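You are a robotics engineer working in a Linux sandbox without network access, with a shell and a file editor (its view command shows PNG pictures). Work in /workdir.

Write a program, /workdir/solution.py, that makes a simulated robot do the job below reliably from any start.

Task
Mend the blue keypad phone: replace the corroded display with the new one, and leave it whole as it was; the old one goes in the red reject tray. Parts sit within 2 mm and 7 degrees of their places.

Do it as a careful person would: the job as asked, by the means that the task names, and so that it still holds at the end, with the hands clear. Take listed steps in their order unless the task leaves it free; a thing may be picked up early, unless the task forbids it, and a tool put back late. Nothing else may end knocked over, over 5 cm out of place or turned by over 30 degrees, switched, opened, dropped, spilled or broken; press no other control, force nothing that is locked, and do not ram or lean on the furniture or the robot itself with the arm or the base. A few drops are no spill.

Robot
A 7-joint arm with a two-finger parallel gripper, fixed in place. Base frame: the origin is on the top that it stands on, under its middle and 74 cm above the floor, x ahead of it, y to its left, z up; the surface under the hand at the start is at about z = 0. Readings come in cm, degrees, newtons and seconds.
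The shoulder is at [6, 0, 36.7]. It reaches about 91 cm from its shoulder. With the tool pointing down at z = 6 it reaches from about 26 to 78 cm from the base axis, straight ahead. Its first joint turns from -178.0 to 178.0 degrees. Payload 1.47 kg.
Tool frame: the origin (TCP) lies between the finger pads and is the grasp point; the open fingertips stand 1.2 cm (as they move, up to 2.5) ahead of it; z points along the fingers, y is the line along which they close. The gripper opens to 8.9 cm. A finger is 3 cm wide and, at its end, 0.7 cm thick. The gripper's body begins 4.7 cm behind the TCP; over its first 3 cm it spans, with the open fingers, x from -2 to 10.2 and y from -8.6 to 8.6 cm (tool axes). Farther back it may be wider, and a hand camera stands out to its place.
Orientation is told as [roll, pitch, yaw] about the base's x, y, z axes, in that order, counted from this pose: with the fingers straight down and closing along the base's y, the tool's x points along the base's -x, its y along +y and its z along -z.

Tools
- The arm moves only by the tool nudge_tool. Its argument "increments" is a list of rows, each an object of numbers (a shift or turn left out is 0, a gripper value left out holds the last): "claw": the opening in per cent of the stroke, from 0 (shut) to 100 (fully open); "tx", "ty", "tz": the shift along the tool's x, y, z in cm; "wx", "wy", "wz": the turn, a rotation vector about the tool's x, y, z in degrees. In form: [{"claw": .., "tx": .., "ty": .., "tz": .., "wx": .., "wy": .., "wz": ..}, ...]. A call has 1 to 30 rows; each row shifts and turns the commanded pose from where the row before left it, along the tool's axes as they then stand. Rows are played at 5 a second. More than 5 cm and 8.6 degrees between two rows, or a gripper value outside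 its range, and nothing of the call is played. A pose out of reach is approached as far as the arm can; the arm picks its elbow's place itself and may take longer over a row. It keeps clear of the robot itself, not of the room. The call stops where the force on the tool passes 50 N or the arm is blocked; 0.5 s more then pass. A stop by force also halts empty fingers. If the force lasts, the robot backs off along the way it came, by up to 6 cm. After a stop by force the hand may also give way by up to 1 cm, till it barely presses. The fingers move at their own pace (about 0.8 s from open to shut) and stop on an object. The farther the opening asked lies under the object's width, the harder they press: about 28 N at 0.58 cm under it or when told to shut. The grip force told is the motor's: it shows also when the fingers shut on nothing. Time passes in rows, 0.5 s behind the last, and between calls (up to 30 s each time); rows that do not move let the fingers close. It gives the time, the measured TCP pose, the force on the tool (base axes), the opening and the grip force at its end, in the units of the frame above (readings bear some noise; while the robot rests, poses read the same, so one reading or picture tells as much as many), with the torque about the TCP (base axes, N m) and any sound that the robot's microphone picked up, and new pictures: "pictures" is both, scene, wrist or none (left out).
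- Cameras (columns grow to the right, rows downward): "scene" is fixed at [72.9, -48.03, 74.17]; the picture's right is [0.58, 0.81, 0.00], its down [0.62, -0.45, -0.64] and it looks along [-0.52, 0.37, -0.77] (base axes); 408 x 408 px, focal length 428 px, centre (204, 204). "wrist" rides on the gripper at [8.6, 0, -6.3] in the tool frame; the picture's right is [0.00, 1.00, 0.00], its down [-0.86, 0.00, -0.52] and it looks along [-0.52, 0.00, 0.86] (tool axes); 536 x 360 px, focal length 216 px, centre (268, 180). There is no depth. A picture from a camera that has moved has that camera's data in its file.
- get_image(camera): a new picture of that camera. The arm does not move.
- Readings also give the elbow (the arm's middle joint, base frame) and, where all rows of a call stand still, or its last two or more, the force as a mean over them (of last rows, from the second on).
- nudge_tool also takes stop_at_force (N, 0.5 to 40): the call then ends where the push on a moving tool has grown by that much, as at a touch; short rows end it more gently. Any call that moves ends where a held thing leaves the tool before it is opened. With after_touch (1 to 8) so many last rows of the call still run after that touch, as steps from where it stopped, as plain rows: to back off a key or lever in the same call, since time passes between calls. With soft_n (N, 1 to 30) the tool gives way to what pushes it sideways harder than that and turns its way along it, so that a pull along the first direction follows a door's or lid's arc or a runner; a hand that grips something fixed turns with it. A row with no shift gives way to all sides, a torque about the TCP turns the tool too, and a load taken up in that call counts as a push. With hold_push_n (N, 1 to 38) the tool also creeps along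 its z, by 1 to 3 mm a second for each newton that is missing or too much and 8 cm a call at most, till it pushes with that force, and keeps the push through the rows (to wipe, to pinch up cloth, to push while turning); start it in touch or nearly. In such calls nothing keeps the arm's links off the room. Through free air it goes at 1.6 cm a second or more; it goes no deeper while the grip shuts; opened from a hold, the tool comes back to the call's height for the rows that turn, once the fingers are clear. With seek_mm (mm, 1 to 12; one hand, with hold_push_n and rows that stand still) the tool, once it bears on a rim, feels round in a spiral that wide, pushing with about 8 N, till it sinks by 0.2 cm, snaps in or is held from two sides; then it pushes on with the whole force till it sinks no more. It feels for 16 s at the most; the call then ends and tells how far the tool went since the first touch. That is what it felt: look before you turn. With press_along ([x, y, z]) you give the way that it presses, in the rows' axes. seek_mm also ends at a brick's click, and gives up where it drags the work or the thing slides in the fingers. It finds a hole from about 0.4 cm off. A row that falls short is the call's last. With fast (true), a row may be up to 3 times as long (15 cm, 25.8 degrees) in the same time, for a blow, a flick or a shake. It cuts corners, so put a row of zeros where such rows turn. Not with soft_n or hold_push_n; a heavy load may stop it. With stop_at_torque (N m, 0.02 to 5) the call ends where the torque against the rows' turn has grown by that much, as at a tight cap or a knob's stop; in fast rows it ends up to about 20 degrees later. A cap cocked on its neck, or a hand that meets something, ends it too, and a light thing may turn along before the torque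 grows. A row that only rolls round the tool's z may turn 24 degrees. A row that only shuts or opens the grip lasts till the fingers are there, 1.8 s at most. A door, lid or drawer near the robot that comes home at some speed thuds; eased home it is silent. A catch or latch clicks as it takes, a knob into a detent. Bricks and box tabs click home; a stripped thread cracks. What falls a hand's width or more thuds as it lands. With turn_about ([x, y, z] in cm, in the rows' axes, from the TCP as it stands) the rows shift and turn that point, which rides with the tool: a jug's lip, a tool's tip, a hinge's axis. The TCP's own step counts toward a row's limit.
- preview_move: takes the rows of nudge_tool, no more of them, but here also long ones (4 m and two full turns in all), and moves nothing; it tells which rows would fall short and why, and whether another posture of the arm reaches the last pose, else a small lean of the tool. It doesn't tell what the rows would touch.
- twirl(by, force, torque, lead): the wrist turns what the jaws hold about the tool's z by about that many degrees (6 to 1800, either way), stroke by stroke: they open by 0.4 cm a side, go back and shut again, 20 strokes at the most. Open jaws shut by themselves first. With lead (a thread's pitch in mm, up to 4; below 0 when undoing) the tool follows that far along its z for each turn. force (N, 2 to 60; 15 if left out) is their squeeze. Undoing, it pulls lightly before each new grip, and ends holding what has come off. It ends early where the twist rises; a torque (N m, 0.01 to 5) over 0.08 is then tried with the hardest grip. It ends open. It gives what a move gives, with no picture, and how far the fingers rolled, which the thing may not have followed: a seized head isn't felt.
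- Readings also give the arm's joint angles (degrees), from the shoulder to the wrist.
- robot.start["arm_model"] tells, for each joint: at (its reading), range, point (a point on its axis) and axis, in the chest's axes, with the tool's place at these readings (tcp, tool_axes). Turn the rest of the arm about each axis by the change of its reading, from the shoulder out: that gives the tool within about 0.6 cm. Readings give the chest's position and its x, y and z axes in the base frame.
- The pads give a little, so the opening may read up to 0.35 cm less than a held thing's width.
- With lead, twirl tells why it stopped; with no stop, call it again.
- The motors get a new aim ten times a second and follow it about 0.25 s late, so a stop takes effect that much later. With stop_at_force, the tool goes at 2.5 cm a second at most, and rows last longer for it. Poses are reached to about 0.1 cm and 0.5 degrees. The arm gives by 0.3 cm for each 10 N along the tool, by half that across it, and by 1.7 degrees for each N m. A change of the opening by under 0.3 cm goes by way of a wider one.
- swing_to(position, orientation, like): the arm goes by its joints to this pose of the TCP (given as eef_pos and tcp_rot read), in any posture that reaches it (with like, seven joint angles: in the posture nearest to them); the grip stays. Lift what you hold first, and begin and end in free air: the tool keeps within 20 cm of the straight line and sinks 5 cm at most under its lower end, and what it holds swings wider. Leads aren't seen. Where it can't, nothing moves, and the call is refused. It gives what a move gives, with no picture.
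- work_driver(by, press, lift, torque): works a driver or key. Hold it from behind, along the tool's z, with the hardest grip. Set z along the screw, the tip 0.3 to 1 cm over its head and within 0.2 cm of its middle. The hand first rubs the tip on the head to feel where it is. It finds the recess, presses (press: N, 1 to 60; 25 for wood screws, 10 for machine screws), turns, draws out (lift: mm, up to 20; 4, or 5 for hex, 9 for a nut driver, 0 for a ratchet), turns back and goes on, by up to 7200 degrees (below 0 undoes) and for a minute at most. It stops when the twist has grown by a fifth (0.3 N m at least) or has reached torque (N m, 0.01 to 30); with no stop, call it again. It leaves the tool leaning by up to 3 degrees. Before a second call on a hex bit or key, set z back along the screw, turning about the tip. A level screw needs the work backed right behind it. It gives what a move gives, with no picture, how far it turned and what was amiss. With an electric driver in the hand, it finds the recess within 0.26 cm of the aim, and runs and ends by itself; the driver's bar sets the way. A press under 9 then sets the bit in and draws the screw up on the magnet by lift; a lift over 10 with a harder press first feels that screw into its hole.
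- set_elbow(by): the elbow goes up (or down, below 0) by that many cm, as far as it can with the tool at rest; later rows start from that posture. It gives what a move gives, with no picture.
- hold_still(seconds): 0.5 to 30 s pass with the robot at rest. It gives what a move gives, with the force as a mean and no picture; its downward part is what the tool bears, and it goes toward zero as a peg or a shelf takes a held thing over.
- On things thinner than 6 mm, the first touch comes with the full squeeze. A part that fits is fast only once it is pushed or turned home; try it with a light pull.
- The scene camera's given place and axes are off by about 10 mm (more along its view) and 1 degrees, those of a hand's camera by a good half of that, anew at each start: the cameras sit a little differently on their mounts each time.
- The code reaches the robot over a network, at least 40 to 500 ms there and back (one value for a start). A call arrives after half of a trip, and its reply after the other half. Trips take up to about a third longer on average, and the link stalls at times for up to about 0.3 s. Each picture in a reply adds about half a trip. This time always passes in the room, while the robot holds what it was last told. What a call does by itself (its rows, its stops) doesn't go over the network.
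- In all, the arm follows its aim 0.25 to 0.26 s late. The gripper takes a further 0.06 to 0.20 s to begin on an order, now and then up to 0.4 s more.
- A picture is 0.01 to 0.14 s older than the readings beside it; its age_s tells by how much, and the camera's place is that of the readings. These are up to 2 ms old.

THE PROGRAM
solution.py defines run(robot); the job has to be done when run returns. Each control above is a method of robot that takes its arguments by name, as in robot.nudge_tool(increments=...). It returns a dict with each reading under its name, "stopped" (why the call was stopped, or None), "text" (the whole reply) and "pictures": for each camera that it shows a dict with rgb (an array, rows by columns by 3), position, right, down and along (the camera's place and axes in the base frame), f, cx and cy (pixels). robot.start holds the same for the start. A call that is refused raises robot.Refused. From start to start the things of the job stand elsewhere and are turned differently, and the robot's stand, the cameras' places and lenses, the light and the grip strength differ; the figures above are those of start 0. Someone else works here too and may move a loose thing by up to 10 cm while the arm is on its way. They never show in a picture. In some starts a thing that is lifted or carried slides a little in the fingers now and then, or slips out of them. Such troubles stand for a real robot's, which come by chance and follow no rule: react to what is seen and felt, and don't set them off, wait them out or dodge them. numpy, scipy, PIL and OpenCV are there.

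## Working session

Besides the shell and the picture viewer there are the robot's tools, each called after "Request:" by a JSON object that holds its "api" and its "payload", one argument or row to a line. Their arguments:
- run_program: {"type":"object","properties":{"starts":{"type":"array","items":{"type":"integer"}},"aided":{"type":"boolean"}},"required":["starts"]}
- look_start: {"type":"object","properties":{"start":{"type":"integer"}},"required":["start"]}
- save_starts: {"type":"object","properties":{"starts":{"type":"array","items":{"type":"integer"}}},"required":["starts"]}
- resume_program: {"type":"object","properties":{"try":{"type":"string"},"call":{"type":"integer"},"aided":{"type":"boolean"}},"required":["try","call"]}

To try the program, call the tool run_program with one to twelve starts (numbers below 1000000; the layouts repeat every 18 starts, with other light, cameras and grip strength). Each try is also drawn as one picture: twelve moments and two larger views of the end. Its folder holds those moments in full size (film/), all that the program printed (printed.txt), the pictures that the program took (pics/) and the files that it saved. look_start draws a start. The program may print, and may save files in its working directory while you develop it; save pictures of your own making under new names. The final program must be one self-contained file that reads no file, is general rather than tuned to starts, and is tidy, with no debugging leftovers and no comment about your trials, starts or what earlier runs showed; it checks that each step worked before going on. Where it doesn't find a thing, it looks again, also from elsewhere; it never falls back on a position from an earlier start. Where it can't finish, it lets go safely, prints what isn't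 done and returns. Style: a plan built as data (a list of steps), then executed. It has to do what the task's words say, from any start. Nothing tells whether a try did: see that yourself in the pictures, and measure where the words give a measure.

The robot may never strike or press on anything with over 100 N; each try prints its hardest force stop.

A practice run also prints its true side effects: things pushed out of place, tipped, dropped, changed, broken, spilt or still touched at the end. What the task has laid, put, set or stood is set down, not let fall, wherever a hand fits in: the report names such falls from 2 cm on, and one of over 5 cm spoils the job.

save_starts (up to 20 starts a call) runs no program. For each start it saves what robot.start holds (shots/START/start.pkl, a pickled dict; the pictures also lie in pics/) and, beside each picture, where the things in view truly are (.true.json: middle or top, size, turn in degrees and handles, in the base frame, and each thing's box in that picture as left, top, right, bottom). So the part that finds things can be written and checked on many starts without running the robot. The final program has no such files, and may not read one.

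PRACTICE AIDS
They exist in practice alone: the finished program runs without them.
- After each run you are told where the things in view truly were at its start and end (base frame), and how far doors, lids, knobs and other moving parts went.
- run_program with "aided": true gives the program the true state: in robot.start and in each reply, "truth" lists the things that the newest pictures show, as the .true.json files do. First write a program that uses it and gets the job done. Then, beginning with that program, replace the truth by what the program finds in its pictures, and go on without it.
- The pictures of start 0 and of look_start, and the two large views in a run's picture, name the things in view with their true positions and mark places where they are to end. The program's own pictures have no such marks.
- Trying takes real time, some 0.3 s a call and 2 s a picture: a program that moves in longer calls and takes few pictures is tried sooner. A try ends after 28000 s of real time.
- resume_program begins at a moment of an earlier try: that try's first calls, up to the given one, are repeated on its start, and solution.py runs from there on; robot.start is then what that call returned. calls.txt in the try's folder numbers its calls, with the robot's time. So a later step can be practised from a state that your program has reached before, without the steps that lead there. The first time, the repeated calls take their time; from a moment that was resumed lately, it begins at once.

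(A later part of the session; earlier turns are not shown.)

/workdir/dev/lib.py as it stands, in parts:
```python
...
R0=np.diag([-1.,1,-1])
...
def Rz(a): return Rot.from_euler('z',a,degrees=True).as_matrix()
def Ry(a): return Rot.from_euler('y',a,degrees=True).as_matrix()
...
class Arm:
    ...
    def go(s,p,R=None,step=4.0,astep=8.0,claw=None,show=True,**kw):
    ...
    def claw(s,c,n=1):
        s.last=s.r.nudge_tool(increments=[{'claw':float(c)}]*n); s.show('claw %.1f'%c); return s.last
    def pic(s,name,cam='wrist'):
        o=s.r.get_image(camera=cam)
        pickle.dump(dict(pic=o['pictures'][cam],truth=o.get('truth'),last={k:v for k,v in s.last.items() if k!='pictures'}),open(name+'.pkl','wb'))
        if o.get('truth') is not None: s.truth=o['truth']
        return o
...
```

Request:
{"api": "run_program", "payload": {
  "starts": [0],
  "aided": true
}}

```text
start 0: the program ran to its end; ended at 63 s after 26 calls; force stops 0; side effects: none; picture: runs/002_start0/film.png
truly, at the start (base frame, cm): new display middle [54.2, -9.5, 1.6], turned 17.0 degrees; phone fascia middle [35.0, -10.0, 2.2], turned 0.0 degrees; grey inner housing middle [35.0, -10.0, 2.7], turned 0.0 degrees; blue battery cover middle [35.0, -10.0, 3.7], turned 0.0 degrees; tray top [16.5, -15.5, 0.4], turned -7.0 degrees; red reject tray middle [16.5, -15.5, 1.0], turned -7.0 degrees; small parts board middle [54.2, -9.5, 0.7], turned 17.0 degrees; leaflet middle [36.0, 11.2, 13.3], turned 0.0 degrees
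truly, at the end (base frame, cm): new display middle [54.2, -9.5, 1.6], turned 17.0 degrees; phone fascia middle [35.0, -10.0, 2.2], turned 0.0 degrees; grey inner housing middle [35.0, -10.0, 2.7], turned 0.0 degrees; blue battery cover middle [35.0, -10.0, 3.7], turned 0.0 degrees; tray top [16.5, -15.5, 0.4], turned -7.0 degrees; small parts board middle [54.2, -9.5, 0.7], turned 17.0 degrees; leaflet middle [36.0, 11.2, 13.3], turned 0.0 degrees; red reject tray middle [16.5, -15.5, 1.0], turned -7.0 degrees
 far: 1']
[51.    9.89 27.88] -> [51.02, 9.85, 27.78] [0.2, -8.8, 89.8] F [-0.5, 0.3, 0.6] T [0.0, -0.02, 0.01] w 8.87 0.0 None ["joints allow a turn about the tool's z of: [80.0, -260.0]", 'hardest press of base, trunk or arm so far: 80 N', 'stops so far: 1']
[21.    6.04 20.88] -> [21.06, 6.07, 21.01] [0.0, -8.9, 89.9] F [0.1, 0.0, 0.1] T [-0.01, 0.01, -0.02] w 8.87 0.0 None ["joints allow a turn about the tool's z of: [30.0, -250.0]", 'hardest press of base, trunk or arm so far: 80 N', 'stops so far: 1']
[31.    6.04 20.88] -> [31.03, 6.05, 20.78] [0.1, -8.8, 89.9] F [-0.2, -0.2, -0.6] T [0.02, 0.01, 0.01] w 8.87 0.0 None ["joints allow a turn about the tool's z of: [110.0, -330.0]", 'hardest press of base, trunk or arm so far: 80 N', 'stops so far: 1']
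[41.    6.04 20.88] -> [40.92, 6.01, 20.82] [0.1, -8.7, 89.9] F [0.3, -0.1, -1.1] T [0.02, 0.0, -0.01] w 8.87 0.0 None ["joints allow a turn about the tool's z of: [80.0, -320.0]", 'hardest press of base, trunk or arm so far: 80 N', 'stops so far: 1']
[51.    6.04 20.88] -> [50.9, 5.91, 20.88] [0.1, -8.7, 89.9] F [-0.1, -0.2, 0.4] T [0.02, 0.0, -0.03] w 8.87 0.0 None ["joints allow a turn about the tool's z of: [80.0, -320.0]", 'hardest press of base, trunk or arm so far: 80 N', 'stops so far: 1']
[ 35 -12  22] -> [34.82, -12.02, 22.05] [0.0, -0.2, 0.1] F [0.0, 0.1, 0.6] T [0.05, -0.05, 0.03] w 8.87 0.2 None ["joints allow a turn about the tool's z of: [10.0, -360.0]", 'hardest press of base, trunk or arm so far: 80 N', 'stops so far: 1']
[ 35 -10  10] -> [34.93, -9.94, 10.08] [0.0, 0.0, 0.2] F [-0.3, -0.8, 0.3] T [-0.01, -0.03, 0.0] w 8.87 0.1 None ["joints allow a turn about the tool's z of: [20.0, -330.0]", 'hardest press of base, trunk or arm so far: 80 N', 'stops so far: 1']
[ 38 -10   7] -> [37.98, -10.0, 6.93] [0.0, -0.1, 0.2] F [0.4, -1.0, -0.7] T [0.02, 0.02, -0.01] w 8.87 0.1 None ["joints allow a turn about the tool's z of: [60.0, -360.0]", 'hardest press of base, trunk or arm so far: 80 N', 'stops so far: 1']
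[ 42 -10   7] -> [42.02, -9.97, 6.86] [0.0, -0.1, 0.2] F [0.5, 0.2, 0.1] T [0.0, 0.01, -0.03] w 8.87 0.0 None ["joints allow a turn about the tool's z of: [60.0, -360.0]", 'hardest press of base, trunk or arm so far: 80 N', 'stops so far: 1']
[54.2 -9.5  6. ] -> [54.17, -9.55, 5.93] [-0.1, 0.0, 0.2] F [0.6, -0.7, -0.2] T [0.01, 0.01, -0.01] w 8.87 0.2 None ["joints allow a turn about the tool's z of: [50.0, -360.0]", 'hardest press of base, trunk or arm so far: 80 N', 'stops so far: 1']
```

```bash
cd /workdir; ls runs/002_start0 runs/002_start0/pics; cut -c1-400 runs/002_start0/printed.txt | head -12; cat runs/002_start0/calls.txt | cut -c1-200 | head -30
```

```text
runs/002_start0:
calls.txt
film
film.png
leaf0.pkl
leaf1.pkl
leaf2.pkl
leaf3.pkl
leaf4.pkl
leaf5.pkl
leaf6.pkl
leaf7.pkl
ph0.pkl
ph1.pkl
ph2.pkl
ph3.pkl
pics
printed.txt
solution.py

runs/002_start0/pics:
000_scene.json
000_scene.png
000_wrist.json
000_wrist.png
004_wrist.json
004_wrist.png
006_wrist.json
006_wrist.png
009_wrist.json
009_wrist.png
011_wrist.json
011_wrist.png
014_wrist.json
014_wrist.png
016_wrist.json
016_wrist.png
019_wrist.json
019_wrist.png
021_wrist.json
021_wrist.png
025_wrist.json
025_wrist.png
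027_wrist.json
027_wrist.png
029_wrist.json
029_wrist.png
031_wrist.json
031_wrist.png
[{'name': 'new display', 'centre': [54.2, -9.5, 1.6], 'size': [4.4, 3.8, 0.5], 'yaw': 17.0, 'tilt': 0, 'foot_top_z': [1.3, 1.8]}, {'name': 'phone fascia', 'centre': [35.0, -10.0, 2.2], 'size': [12.2, 5.4, 1.2], 'yaw': 0.0, 'tilt': 0, 'foot_top_z': [1.6, 2.8]}, {'name': 'grey inner housing', 'centre': [35.0, -10.0, 2.7], 'size': [12.2, 5.4, 1.7], 'yaw': 0.0, 'tilt': 0, 'foot_top_z': [1.9, 3.6]}, {'
[ 33 -14  25] -> [33.02, -13.96, 25.02] [0.0, 0.1, 90.2] F [0.6, 0.2, -0.9] T [-0.04, 0.01, -0.01] w 8.87 0.0 None ["joints allow a turn about the tool's z of: [160.0, -290.0]"]
[21.    9.89 27.88] -> [24.5, 5.0, 26.99] [0.9, -7.3, 89.2] F [-0.3, -0.5, 0.3] T [-0.02, 0.01, 0.0] w 8.87 0.0 stopped in row 6: the arm was blocked (upper arm on something outside); the commanded pose is now the measured one ["joints allow a turn about the tool's z of: [40.0, -340.0]", 'the upper arm leant on something, up to 80 N', 'hardest press of base, trunk or arm so far: 80 N', 'stops so f
[31.    9.89 27.88] -> [30.99, 9.99, 27.88] [0.2, -8.7, 89.8] F [-0.5, -0.2, -0.2] T [0.0, -0.01, 0.0] w 8.87 0.1 None ["joints allow a turn about the tool's z of: [100.0, -340.0]", 'hardest press of base, trunk or arm so far: 80 N', 'stops so far: 1']
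[41.    9.89 27.88] -> [40.94, 9.93, 27.83] [0.2, -8.8, 89.8] F [-0.4, 0.6, 0.6] T [-0.02, -0.02, 0.01] w 8.87 0.2 None ["joints allow a turn about the tool's z of: [120.0, -330.0]", 'hardest press of base, trunk or arm so far: 80 N', 'stops so far: 1']
[51.    9.89 27.88] -> [51.02, 9.85, 27.78] [0.2, -8.8, 89.8] F [-0.5, 0.3, 0.6] T [0.0, -0.02, 0.01] w 8.87 0.0 None ["joints allow a turn about the tool's z of: [80.0, -260.0]", 'hardest press of base, trunk or arm so far: 80 N', 'stops so far: 1']
[21.    6.04 20.88] -> [21.06, 6.07, 21.01] [0.0, -8.9, 89.9] F [0.1, 0.0, 0.1] T [-0.01, 0.01, -0.02] w 8.87 0.0 None ["joints allow a turn about the tool's z of: [30.0, -250.0]", 'hardest press of base, trunk or arm so far: 80 N', 'stops so far: 1']
[31.    6.04 20.88] -> [31.03, 6.05, 20.78] [0.1, -8.8, 89.9] F [-0.2, -0.2, -0.6] T [0.02, 0.01, 0.01] w 8.87 0.0 None ["joints allow a turn about the tool's z of: [110.0, -330.0]", 'hardest press of base, trunk or arm so far: 80 N', 'stops so far: 1']
[41.    6.04 20.88] -> [40.92, 6.01, 20.82] [0.1, -8.7, 89.9] F [0.3, -0.1, -1.1] T [0.02, 0.0, -0.01] w 8.87 0.0 None ["joints allow a turn about the tool's z of: [80.0, -320.0]", 'hardest press of base, trunk or arm so far: 80 N', 'stops so far: 1']
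[51.    6.04 20.88] -> [50.9, 5.91, 20.88] [0.1, -8.7, 89.9] F [-0.1, -0.2, 0.4] T [0.02, 0.0, -0.03] w 8.87 0.0 None ["joints allow a turn about the tool's z of: [80.0, -320.0]", 'hardest press of base, trunk or arm so far: 80 N', 'stops so far: 1']
[ 35 -12  22] -> [34.82, -12.02, 22.05] [0.0, -0.2, 0.1] F [0.0, 0.1, 0.6] T [0.05, -0.05, 0.03] w 8.87 0.2 None ["joints allow a turn about the tool's z of: [10.0, -360.0]", 'hardest press of base, trunk or arm so far: 80 N', 'stops so far: 1']
[ 35 -10  10] -> [34.93, -9.94, 10.08] [0.0, 0.0, 0.2] F [-0.3, -0.8, 0.3] T [-0.01, -0.03, 0.0] w 8.87 0.1 None ["joints allow a turn about the tool's z of: [20.0, -330.0]", 'hardest press of base, trunk or arm so far: 80 N', 'stops so far: 1']
1 3.0 s nudge_tool
2 13.6 s nudge_tool
3 13.6 s get_image
4 17.5 s nudge_tool
5 17.6 s get_image
6 22.2 s nudge_tool
7 22.3 s get_image
8 26.9 s nudge_tool
9 27.0 s get_image
10 41.0 s nudge_tool
11 41.0 s get_image
12 45.8 s nudge_tool
13 45.8 s get_image
14 50.4 s nudge_tool
15 50.5 s get_image
16 55.1 s nudge_tool
17 55.2 s get_image
18 58.2 s nudge_tool
19 59.6 s nudge_tool
20 59.7 s get_image
21 60.7 s nudge_tool
22 60.8 s get_image
23 61.6 s nudge_tool
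24 61.7 s get_image
25 63.2 s nudge_tool
26 63.2 s get_image
```

View /workdir/runs/002_start0/film.png

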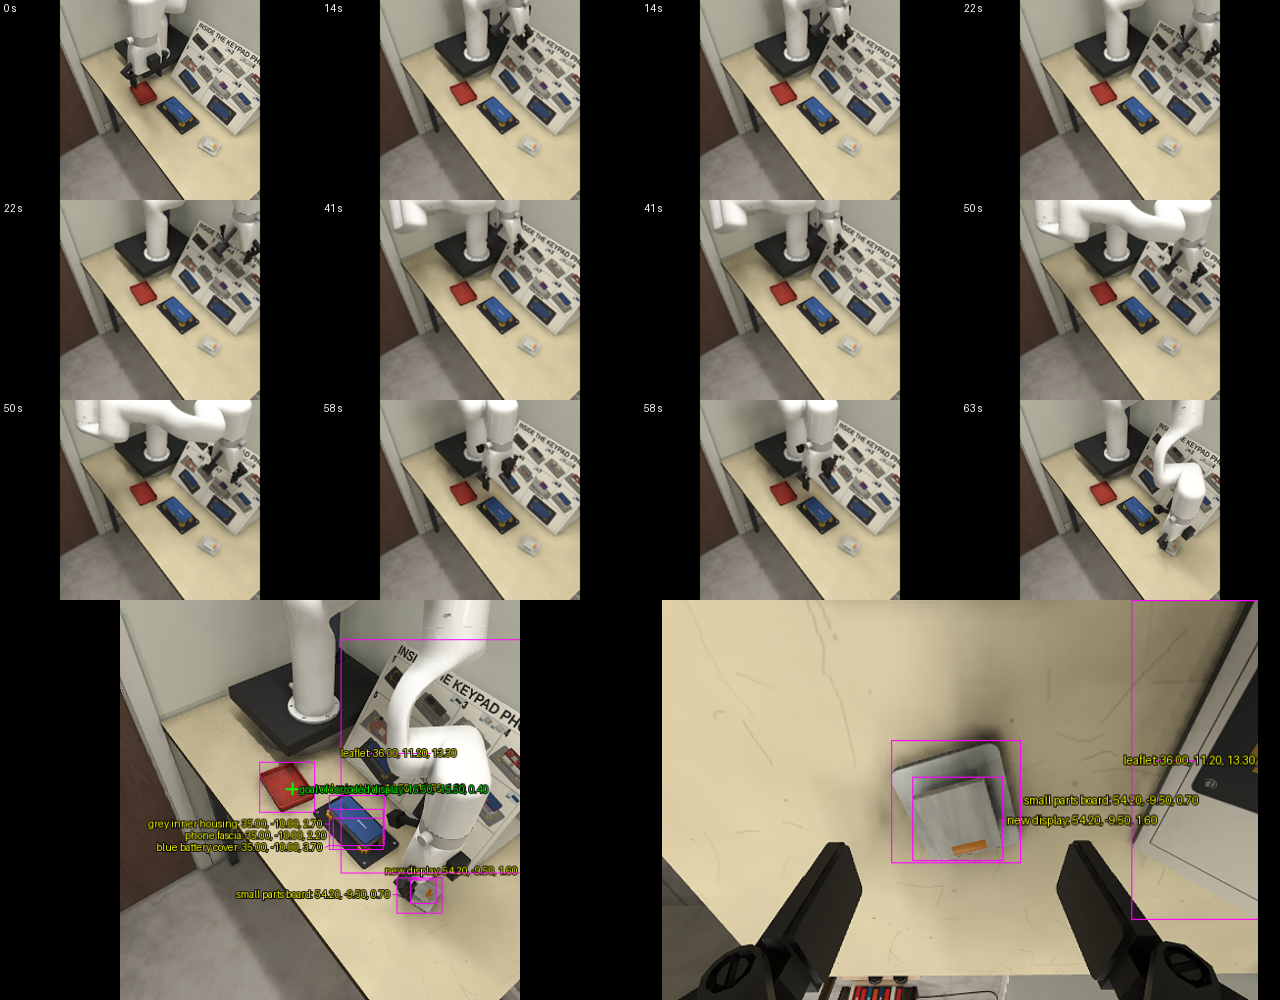

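```bash
cd /workdir; cat > dev/mont.py <<'EOF'
import sys,pickle,numpy as np,cv2
# usage: mont.py out cols scale crop(x0,y0,x1,y1|-) files...
out,cols,sc,crop=sys.argv[1],int(sys.argv[2]),float(sys.argv[3]),sys.argv[4]
ims=[]
for f in sys.argv[5:]:
    im=pickle.load(open(f,'rb'))['pic']['rgb'][...,::-1] if f.endswith('pkl') else cv2.imread(f)
    if crop!='-':
        x0,y0,x1,y1=map(int,crop.split(','));im=im[y0:y1,x0:x1]
    im=cv2.resize(np.ascontiguousarray(im),None,fx=sc,fy=sc,interpolation=cv2.INTER_CUBIC)
    cv2.putText(im,'/'.join(f.split('/')[-1:]),(3,14),0,0.5,(0,255,0),1);ims.append(im)
h=max(i.shape[0] for i in ims);w=max(i.shape[1] for i in ims)
M=np.zeros((h*((len(ims)+cols-1)//cols),w*cols,3),np.uint8)
for k,i in enumerate(ims): M[h*(k//cols):h*(k//cols)+i.shape[0],w*(k%cols):w*(k%cols)+i.shape[1]]=i
cv2.imwrite(out,M)
EOF
R=runs/002_start0; python3 dev/mont.py a.png 3 1 - $R/leaf?.pkl;  python3 dev/mont.py b.png 2 1.5 - $R/ph?.pkl
```

```text
(no output)
```

View /workdir/a.png

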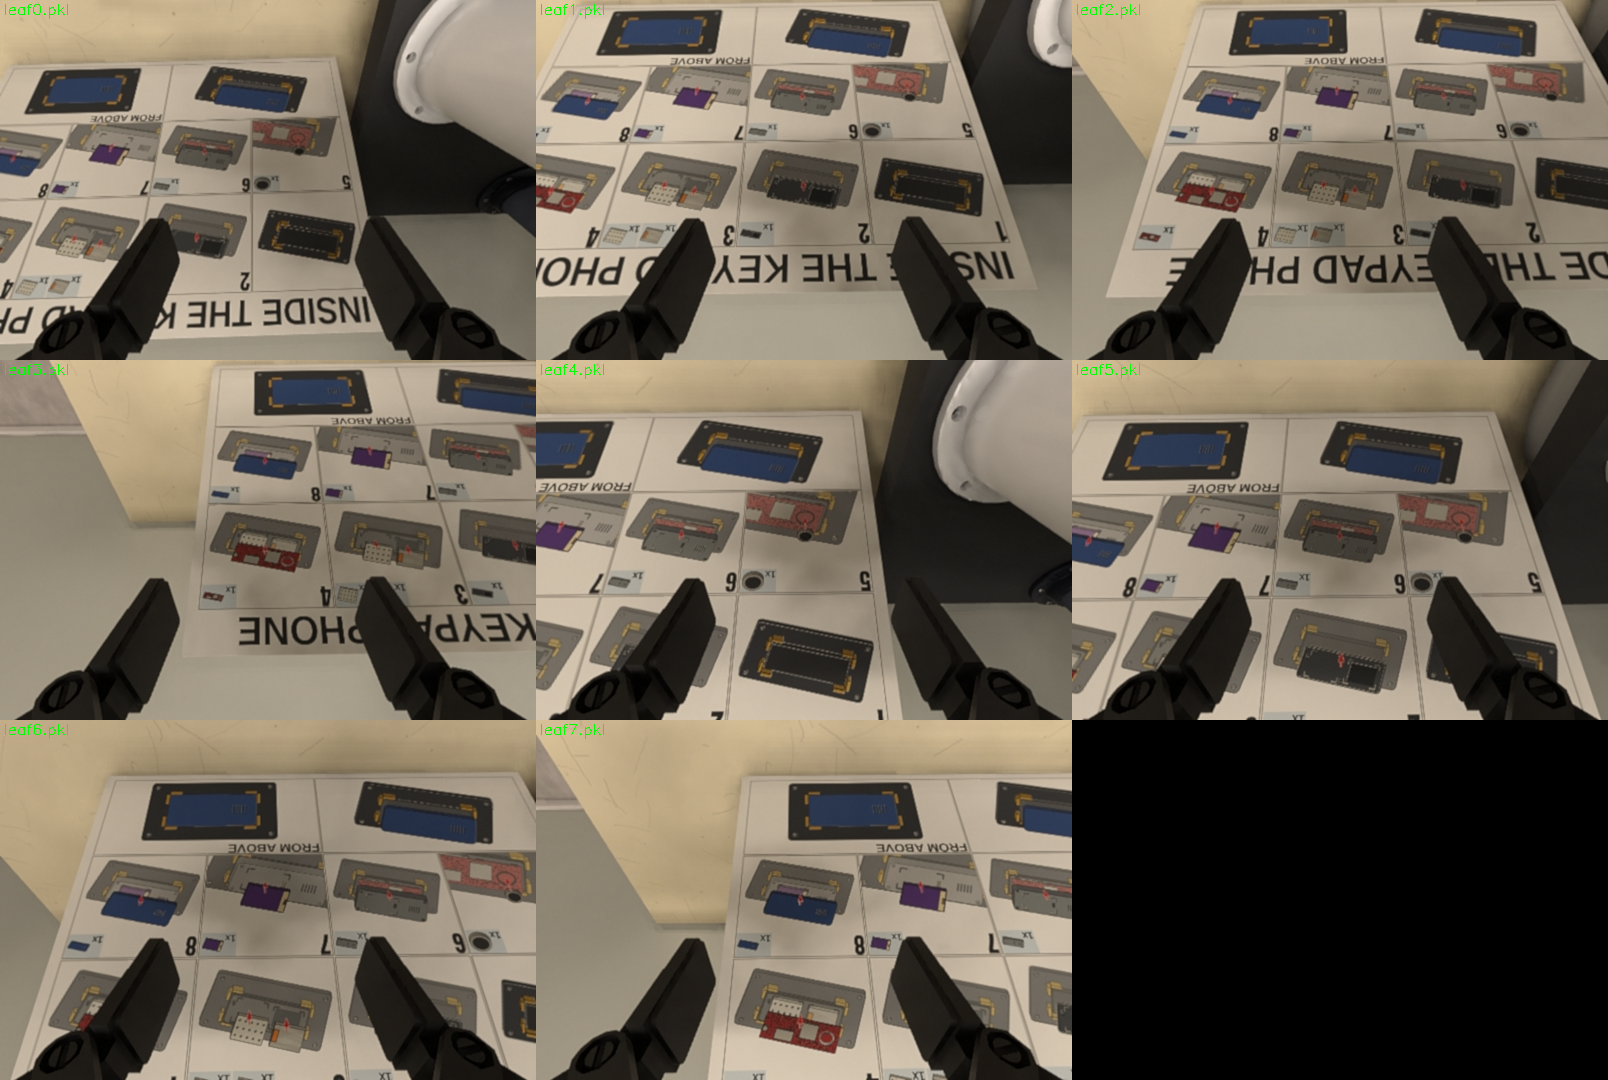

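View /workdir/b.png

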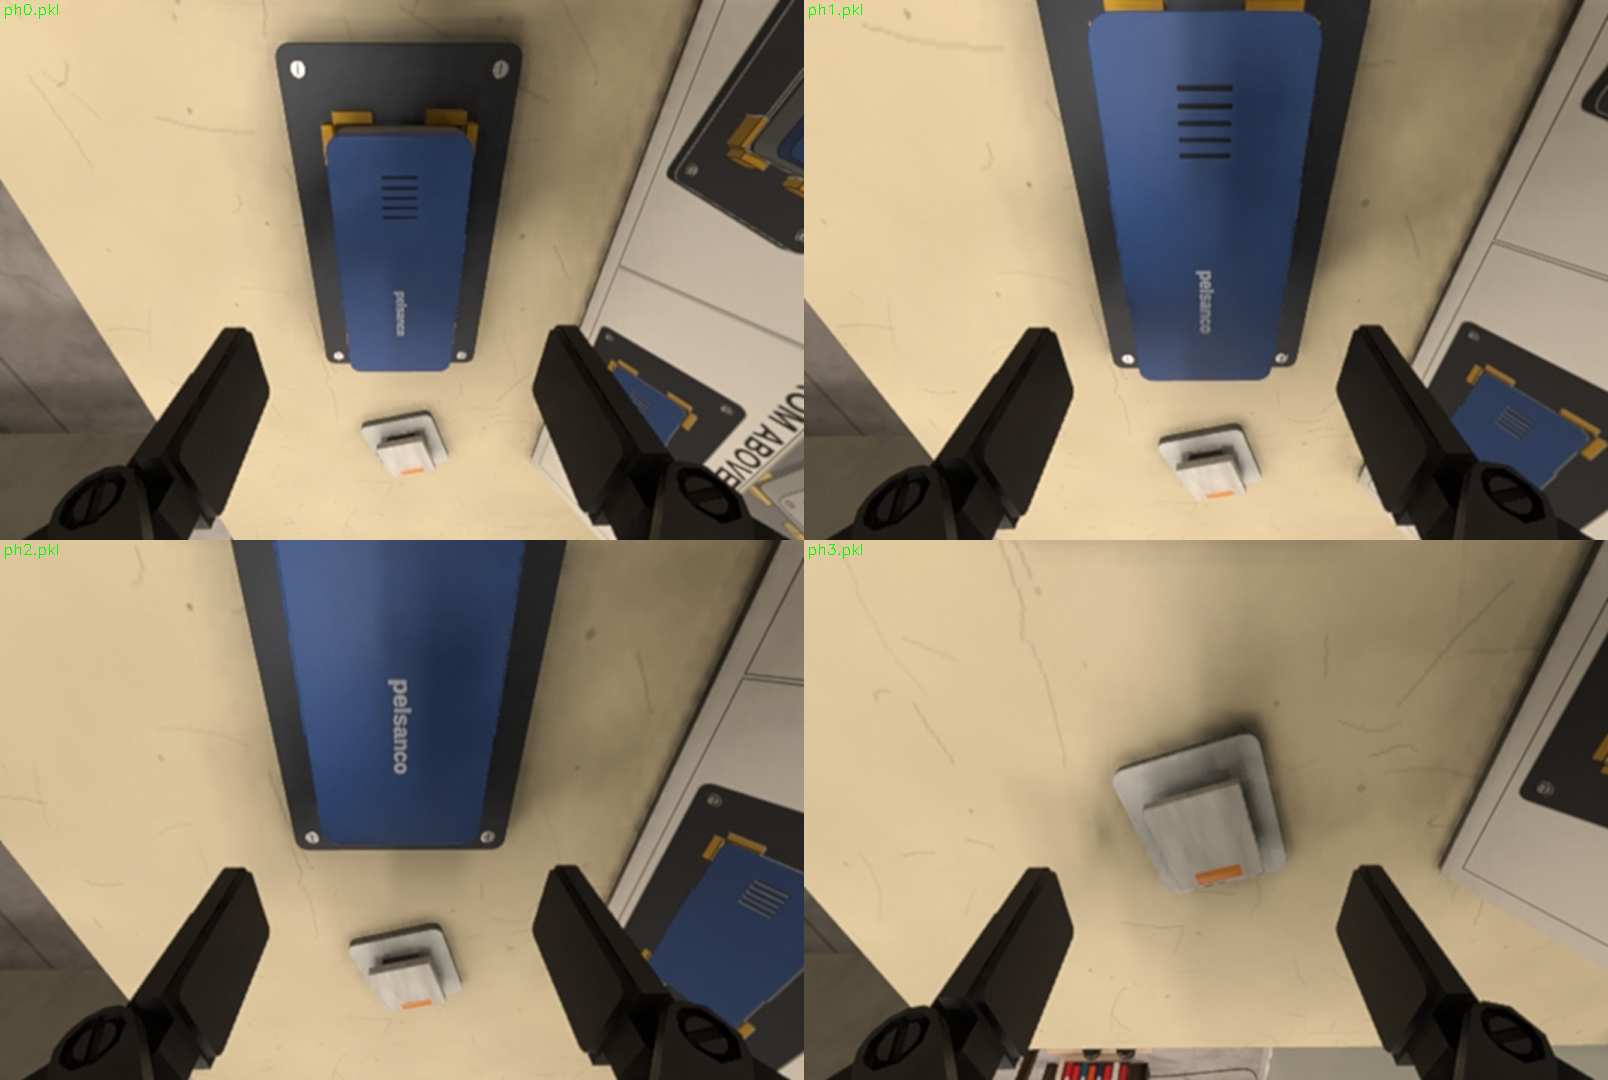

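```bash
cd /workdir; python3 -c "
import pickle,cv2,numpy as np
def L(n): return pickle.load(open(f'runs/002_start0/{n}.pkl','rb'))['pic']['rgb'][...,::-1]
c=[('leaf5',(190,235,370,355)),('leaf6',(180,235,360,355)),('leaf7',(180,235,360,355)),('leaf4',(180,100,360,220)),('leaf5',(180,100,360,220)),('leaf6',(180,115,360,235))]
ims=[cv2.resize(L(n)[y0:y1,x0:x1][::-1,::-1].copy(),None,fx=4,fy=4,interpolation=cv2.INTER_CUBIC) for n,(x0,y0,x1,y1) in c]
cv2.imwrite('a.png',np.vstack([np.hstack(ims[i:i+2]) for i in (0,2,4)]))"
```

```text
(no output)
```

View /workdir/a.png

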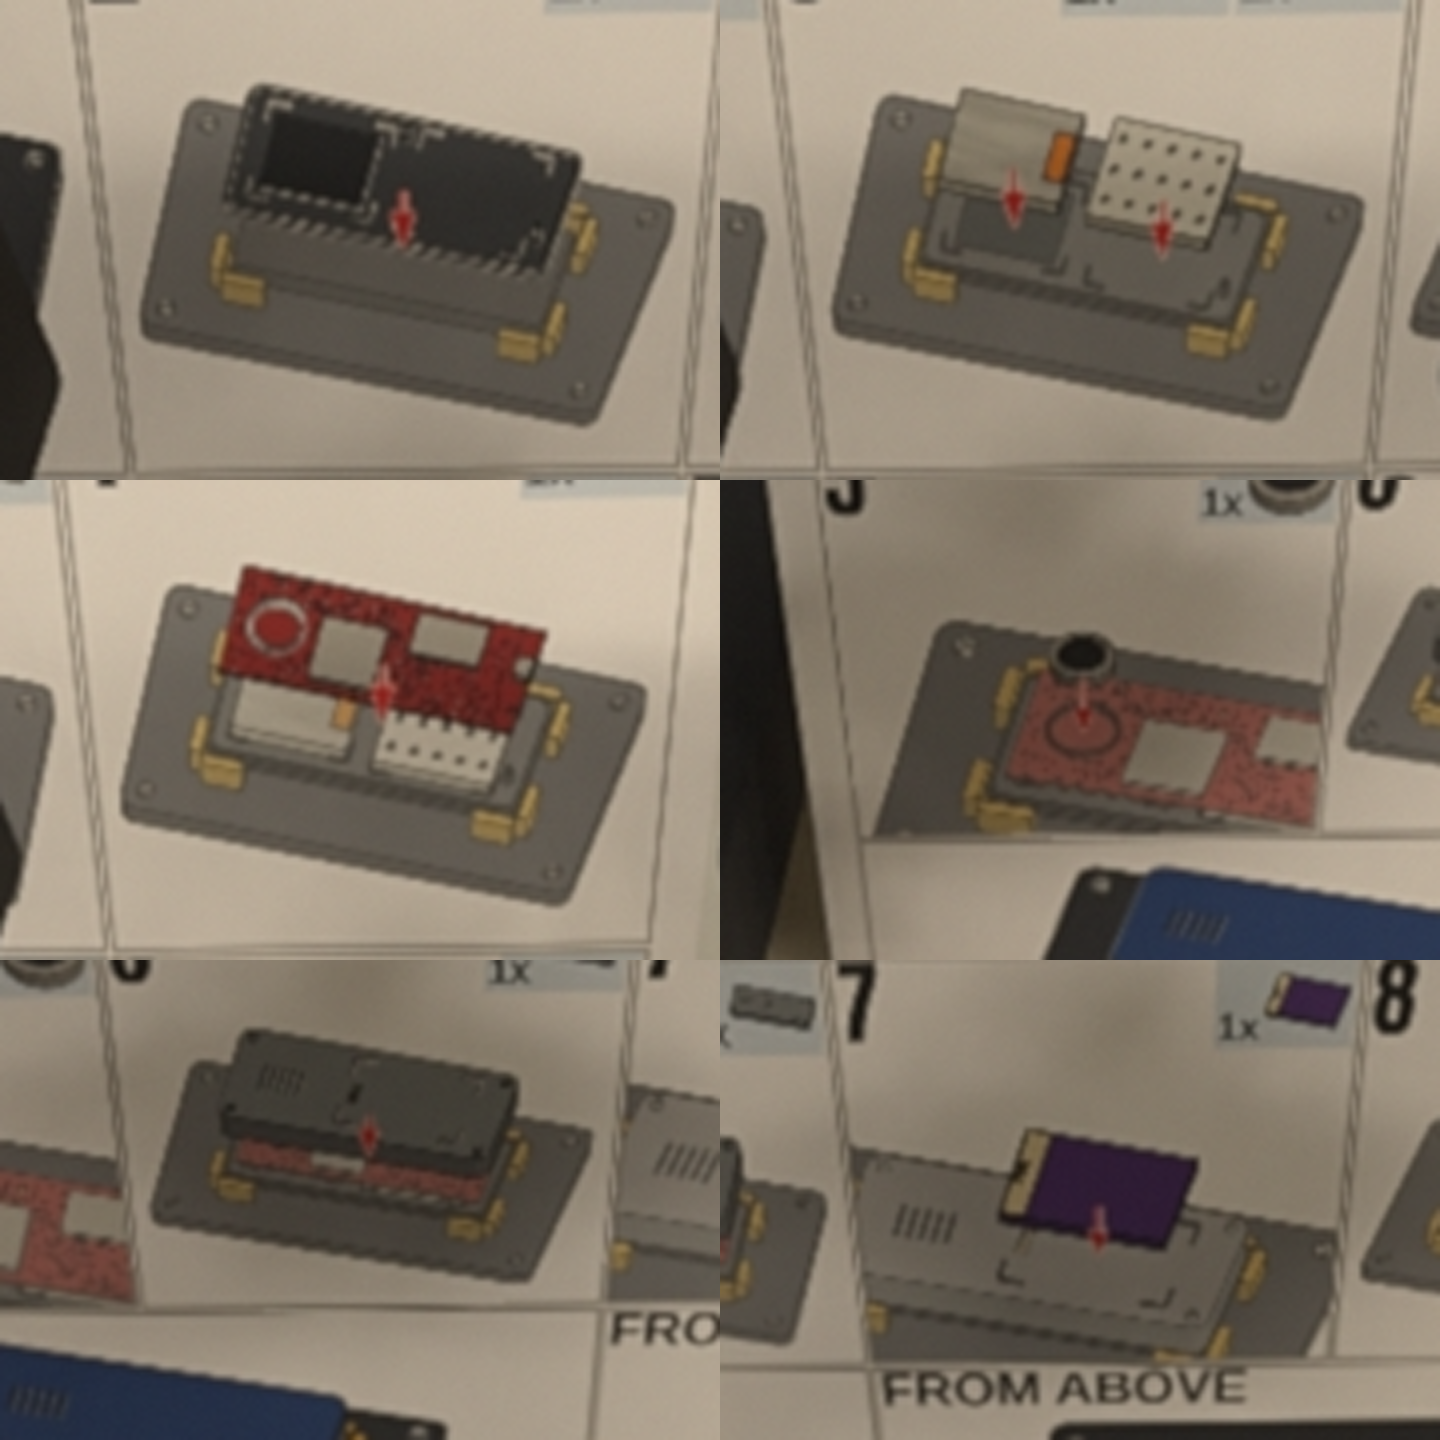

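```bash
cd /workdir; sed -i "s/,\[x for x in l\['text'\].split('\\\\n') if x.split(':')\[0\] not in ('t',/,[x for x in l['text'].split('\\\\n') if not x.startswith('joints allow') and x.split(':')[0] not in ('t',/" dev/lib.py; cat > dev/e2.py <<'EOF'
def run(robot):
    a=Arm(robot)
    a.go([45,-21,8],R0)
    for c in (100,80,65,55,45,30,0):
        a.go([45,-21,3.2],claw=c); a.claw(c,3)
        a.go([45,-21,0.6],step=0.1,stop_at_force=3)
        o=robot.hold_still(seconds=0.5); print('TOUCH',c,o['width'],o['eef_pos'],o['contact_force'])
        a.go([45,-21,3.2])
    a.claw(100,3)
    a.go([38,-18,9],Rz(90)@R0)
    for i,x in enumerate((31,35,39)):
        R=Rz(90)@Ry(-28)@R0
        a.go([x,-11,7.0],R,stop_at_force=5);a.pic('side%d'%i)
    a.go([35,-16,9],R)
    a.go([35,-16,3.5],R,stop_at_force=5);a.pic('side3')
    a.go([35,-16,9],R)
    a.go([54,-16,9],R)
    a.go([54,-11,4],R,stop_at_force=5);a.pic('side4')
    a.go([54,-11,9],R)
EOF
cat dev/lib.py dev/e2.py > solution.py
```

```text
(no output)
```

Request:
{"api": "run_program", "payload": {
  "starts": [0],
  "aided": true
}}

```text
start 0: the program ran to its end; ended at 79 s after 52 calls; force stops 0; side effects: none; picture: runs/003_start0/film.png
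truly, at the start (base frame, cm): new display middle [54.2, -9.5, 1.6], turned 17.0 degrees; phone fascia middle [35.0, -10.0, 2.2], turned 0.0 degrees; grey inner housing middle [35.0, -10.0, 2.7], turned 0.0 degrees; blue battery cover middle [35.0, -10.0, 3.7], turned 0.0 degrees; tray top [16.5, -15.5, 0.4], turned -7.0 degrees; red reject tray middle [16.5, -15.5, 1.0], turned -7.0 degrees; small parts board middle [54.2, -9.5, 0.7], turned 17.0 degrees; leaflet middle [36.0, 11.2, 13.3], turned 0.0 degrees
truly, at the end (base frame, cm): new display middle [54.2, -9.5, 1.6], turned 17.0 degrees; phone fascia middle [35.0, -10.0, 2.2], turned 0.0 degrees; grey inner housing middle [35.0, -10.0, 2.7], turned 0.0 degrees; blue battery cover middle [35.0, -10.0, 3.7], turned 0.0 degrees; tray top [16.5, -15.5, 0.4], turned -7.0 degrees; small parts board middle [54.2, -9.5, 0.7], turned 17.0 degrees; leaflet middle [36.0, 11.2, 13.3], turned 0.0 degrees; red reject tray middle [16.5, -15.5, 1.0], turned -7.0 degrees
was asked; the commanded pose now lies on the row's line, as far along as the tool got"]
TOUCH 30 2.67 [45.01, -21.02, 2.5] [0.2, -0.2, 0.5]
[ 45.  -21.    3.2] -> [44.97, -20.84, 3.17] [0.0, -0.1, 0.1] F [0.0, 0.0, 0.5] T [-0.01, -0.02, -0.01] w 2.67 0.1 None []
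[ 45.  -21.    3.2] -> [44.99, -20.86, 3.17] [0.0, -0.1, 0.1] F [-0.6, -0.9, 0.0] T [-0.01, -0.01, -0.01] w 0.01 22.3 None ['mean force: [-0.06, 0.04, 0.29]']
claw 0.0 -> [44.99, -20.86, 3.17] [0.0, -0.1, 0.1] F [0.4, 0.3, -0.1] T [-0.03, 0.02, -0.02] w 0.01 22.9 None ['mean force: [0.09, -0.18, 0.22]']
[ 45.  -21.    0.6] -> [44.99, -20.96, 2.43] [0.0, -0.1, 0.1] F [-0.4, -0.1, 0.3] T [0.02, 0.04, -0.01] w 0.01 23.0 stopped in row 10: the force on the tool changed by as much as was asked; the commanded pose now lies on the row's line, as far along as the tool got ["stopped in row 10: the force on the tool changed by as much as was asked; the commanded pose now lies on the row's line, as far along as the tool got"]
TOUCH 0 0.01 [44.98, -20.96, 2.43] [0.3, -0.9, 1.0]
[ 45.  -21.    3.2] -> [44.94, -20.94, 3.2] [0.0, -0.1, 0.1] F [1.0, -0.7, -0.5] T [0.02, -0.01, -0.01] w 0.01 22.9 None []
claw 100.0 -> [44.95, -20.95, 3.17] [0.0, -0.1, 0.1] F [-0.4, -0.6, -0.1] T [-0.02, -0.03, 0.03] w 8.9 0.1 None ['mean force: [-0.05, -0.13, -0.07]']
[ 38 -18   9] -> [38.05, -17.97, 8.88] [0.1, 0.3, 89.9] F [-0.2, -0.4, -0.5] T [-0.02, -0.03, 0.02] w 8.9 0.0 None []
[ 31. -11.   7.] -> [31.09, -10.97, 7.07] [0.3, -27.8, 89.9] F [0.0, 1.0, -0.6] T [-0.05, 0.0, 0.02] w 8.9 0.0 None []
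[ 35. -11.   7.] -> [35.03, -10.93, 6.96] [0.3, -27.8, 89.9] F [-0.4, 1.0, -0.7] T [0.0, 0.0, 0.01] w 8.9 0.1 None []
[ 39. -11.   7.] -> [39.01, -10.99, 6.83] [0.3, -27.9, 89.9] F [0.6, 0.1, 0.1] T [-0.02, -0.03, -0.01] w 8.9 0.0 None []
[ 35 -16   9] -> [34.94, -16.0, 8.87] [0.1, -27.8, 90.0] F [-0.4, -1.6, -0.5] T [-0.01, -0.03, 0.0] w 8.9 0.0 None []
[ 35.  -16.    3.5] -> [34.95, -15.89, 3.47] [0.3, -27.9, 90.0] F [0.5, 0.1, 0.5] T [0.06, 0.01, 0.01] w 8.9 0.0 None []
[ 35 -16   9] -> [35.04, -15.92, 8.94] [0.3, -27.7, 89.9] F [-0.2, 0.9, 0.4] T [-0.06, 0.02, -0.01] w 8.9 0.0 None []
[ 54 -16   9] -> [54.03, -16.04, 8.91] [0.5, -27.9, 89.8] F [-0.2, -0.9, 0.0] T [0.05, 0.02, 0.04] w 8.9 0.1 None []
[ 54 -11   4] -> [53.98, -10.97, 3.98] [0.2, -27.9, 89.8] F [-0.6, -0.1, 0.3] T [0.01, -0.01, 0.01] w 8.9 0.1 None []
[ 54 -11   9] -> [54.04, -11.03, 8.95] [0.2, -27.8, 89.8] F [-0.9, -0.3, 0.1] T [0.06, -0.01, 0.0] w 8.9 0.1 None []
```

```bash
cd /workdir; R=runs/003_start0; grep -B1 TOUCH $R/printed.txt | cut -c1-130; python3 dev/mont.py a.png 2 1.6 - $R/side[1-4].pkl
```

```text
[ 45.  -21.    0.6] -> [44.94, -20.99, 1.22] [0.0, 0.0, 0.0] F [-0.4, -0.1, 0.7] T [-0.01, 0.0, 0.03] w 8.87 0.2 stopped in row 22
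TOUCH 100 8.87 [44.95, -20.99, 1.22] [-0.2, 0.5, 0.9]
--
[ 45.  -21.    0.6] -> [45.08, -21.07, 1.85] [0.0, 0.0, 0.1] F [-1.0, -0.1, 1.2] T [-0.01, 0.02, 0.0] w 7.1 0.1 stopped in row 16:
TOUCH 80 7.1 [45.09, -21.07, 1.85] [-0.6, 0.1, 0.3]
--
[ 45.  -21.    0.6] -> [44.99, -20.97, 2.15] [0.0, 0.0, 0.1] F [0.8, 0.2, 0.6] T [0.01, 0.03, 0.01] w 5.81 0.1 stopped in row 12: 
TOUCH 65 5.81 [45.0, -20.98, 2.16] [0.4, 0.5, 0.2]
--
[ 45.  -21.    0.6] -> [44.94, -20.96, 2.33] [0.0, -0.1, 0.0] F [0.7, 0.6, 0.3] T [0.02, -0.03, 0.0] w 4.87 0.0 stopped in row 10:
TOUCH 55 4.87 [44.93, -20.95, 2.33] [-0.7, 0.4, 0.2]
--
[ 45.  -21.    0.6] -> [45.06, -21.06, 2.42] [0.0, -0.1, 0.0] F [-0.2, 1.0, 0.5] T [-0.01, 0.02, 0.03] w 4.01 0.1 stopped in row 9
TOUCH 45 4.01 [45.05, -21.05, 2.42] [-0.2, -0.1, -1.1]
--
[ 45.  -21.    0.6] -> [45.03, -21.02, 2.5] [0.0, -0.1, 0.1] F [1.2, 1.2, -0.2] T [-0.04, 0.03, 0.0] w 2.67 0.0 stopped in row 10:
TOUCH 30 2.67 [45.01, -21.02, 2.5] [0.2, -0.2, 0.5]
--
[ 45.  -21.    0.6] -> [44.99, -20.96, 2.43] [0.0, -0.1, 0.1] F [-0.4, -0.1, 0.3] T [0.02, 0.04, -0.01] w 0.01 23.0 stopped in row
TOUCH 0 0.01 [44.98, -20.96, 2.43] [0.3, -0.9, 1.0]
```

View /workdir/a.png

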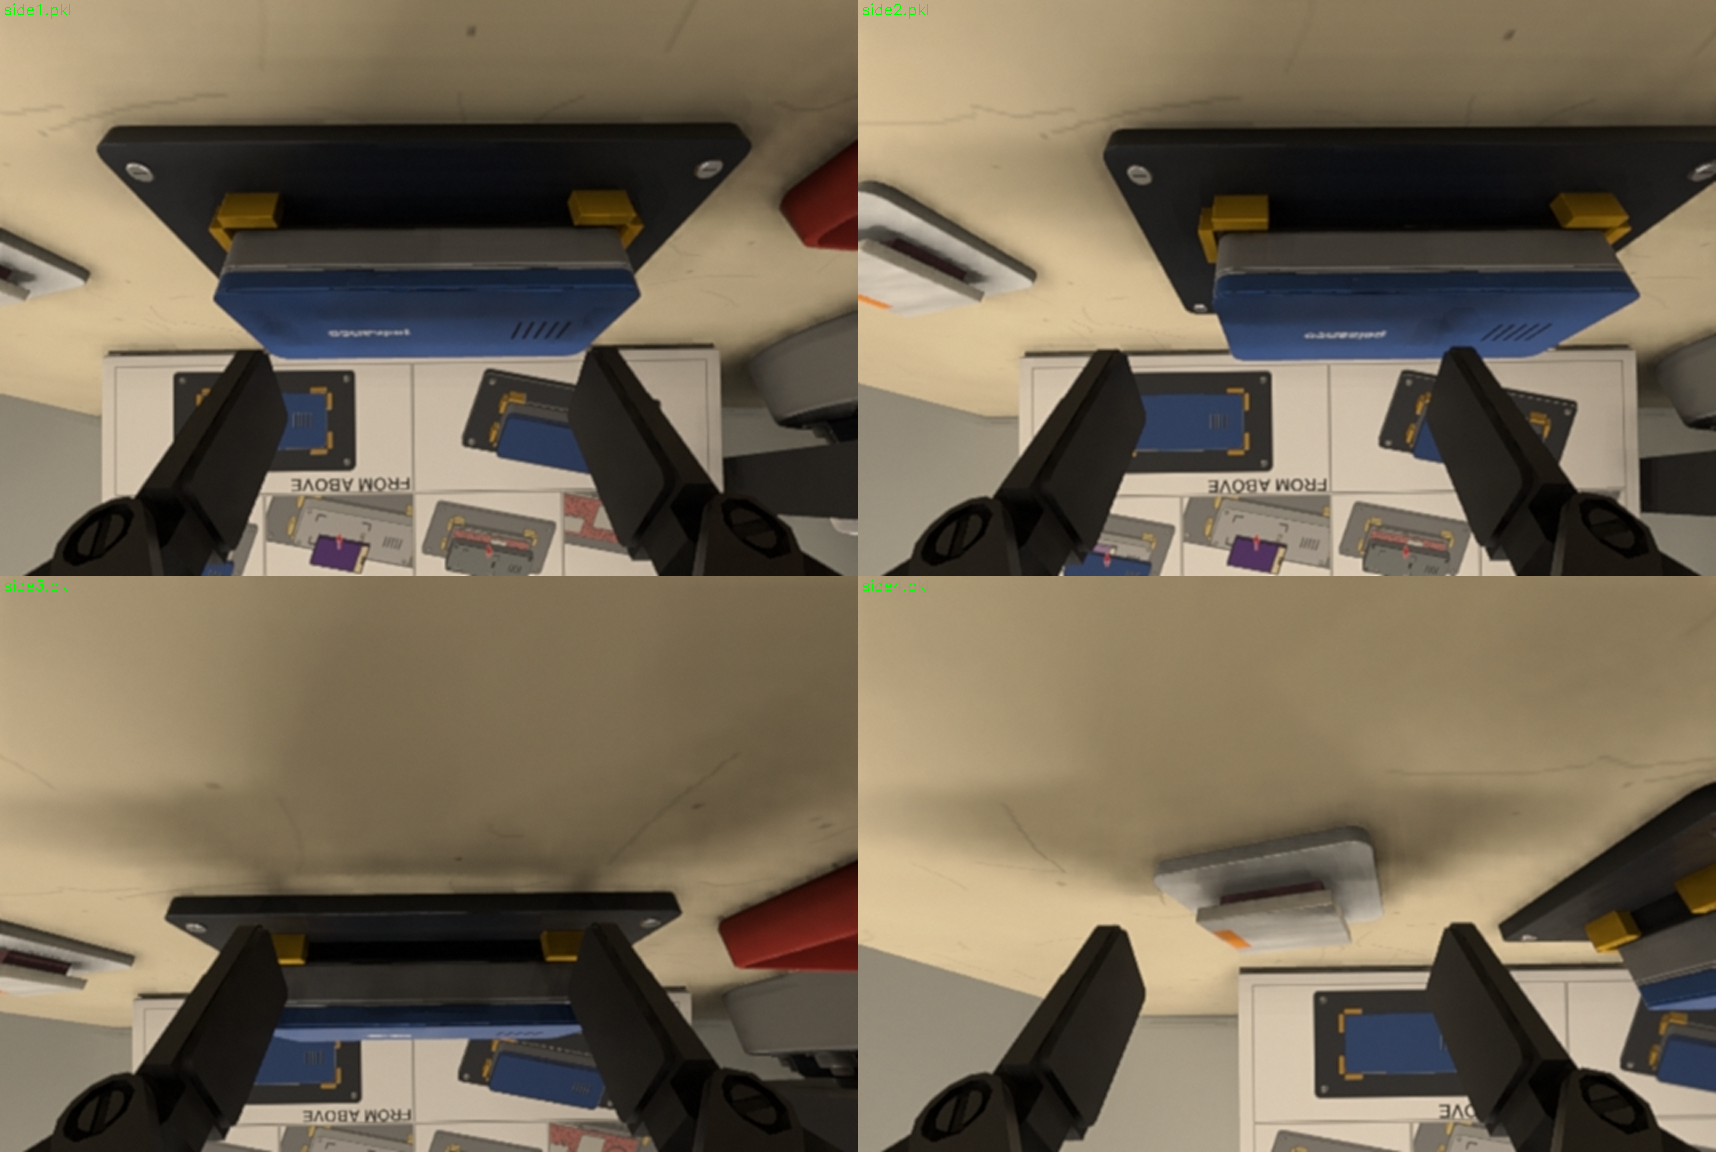

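```bash
cd /workdir; cat >> dev/lib.py <<'EOF'
def tip(w): return float(np.interp(w,[0,2.67,4.01,4.87,5.81,7.1,8.87],[2.43,2.5,2.42,2.33,2.15,1.85,1.22]))
def pct(w): return max(0,min(100,w/8.9*100))
def tr(o,names=None):
    for t in o.get('truth') or []:
        if t['name'] in('leaflet','tray','red reject tray','small parts board'): continue
        print('   TRUTH',t['name'],t.get('centre'),t['size'],t['yaw'],t.get('tilt'),t.get('foot_top_z'))
EOF
sed -i "s/l\['stopped'\],\[x for x in l\['text'\].split('\\\\n') if not x.startswith('joints allow')/(l['stopped'] or '')[:60],[x for x in l['text'].split('\\\\n') if not x.startswith(('joints allow','stopped in'))/" dev/lib.py
cat > dev/e3.py <<'EOF'
def run(robot):
    a=Arm(robot)
    a.go([35,-10,9],R0,claw=pct(6.8))
    a.go([35,-10,3.4+tip(5.6)],step=1,stop_at_force=5)
    a.claw(pct(5.6-0.6),4); a.pic('g0')
    a.go([35,-10,6.6],step=0.1,stop_at_force=20);a.pic('g1')
    a.go([35,-10,9]); tr(a.pic('g2'))
    a.go([35,-21,9])
    a.go([35,-21,2.0],step=0.5,stop_at_force=3)
    a.claw(pct(6.8),2)
    a.go([35,-21,9],claw=100)
    a.go([40,-10,9]); tr(a.pic('in0'))
    a.go([44,-10,6]); tr(a.pic('in1'))
    a.go([38,-18,9],Rz(90)@R0)
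    R=Rz(90)@Ry(-28)@R0
    a.go([35,-11,7.0],R,stop_at_force=5);a.pic('side0')
    a.go([38,-10,9],R0)
EOF
cat dev/lib.py dev/e3.py > solution.py
```

```text
(no output)
```

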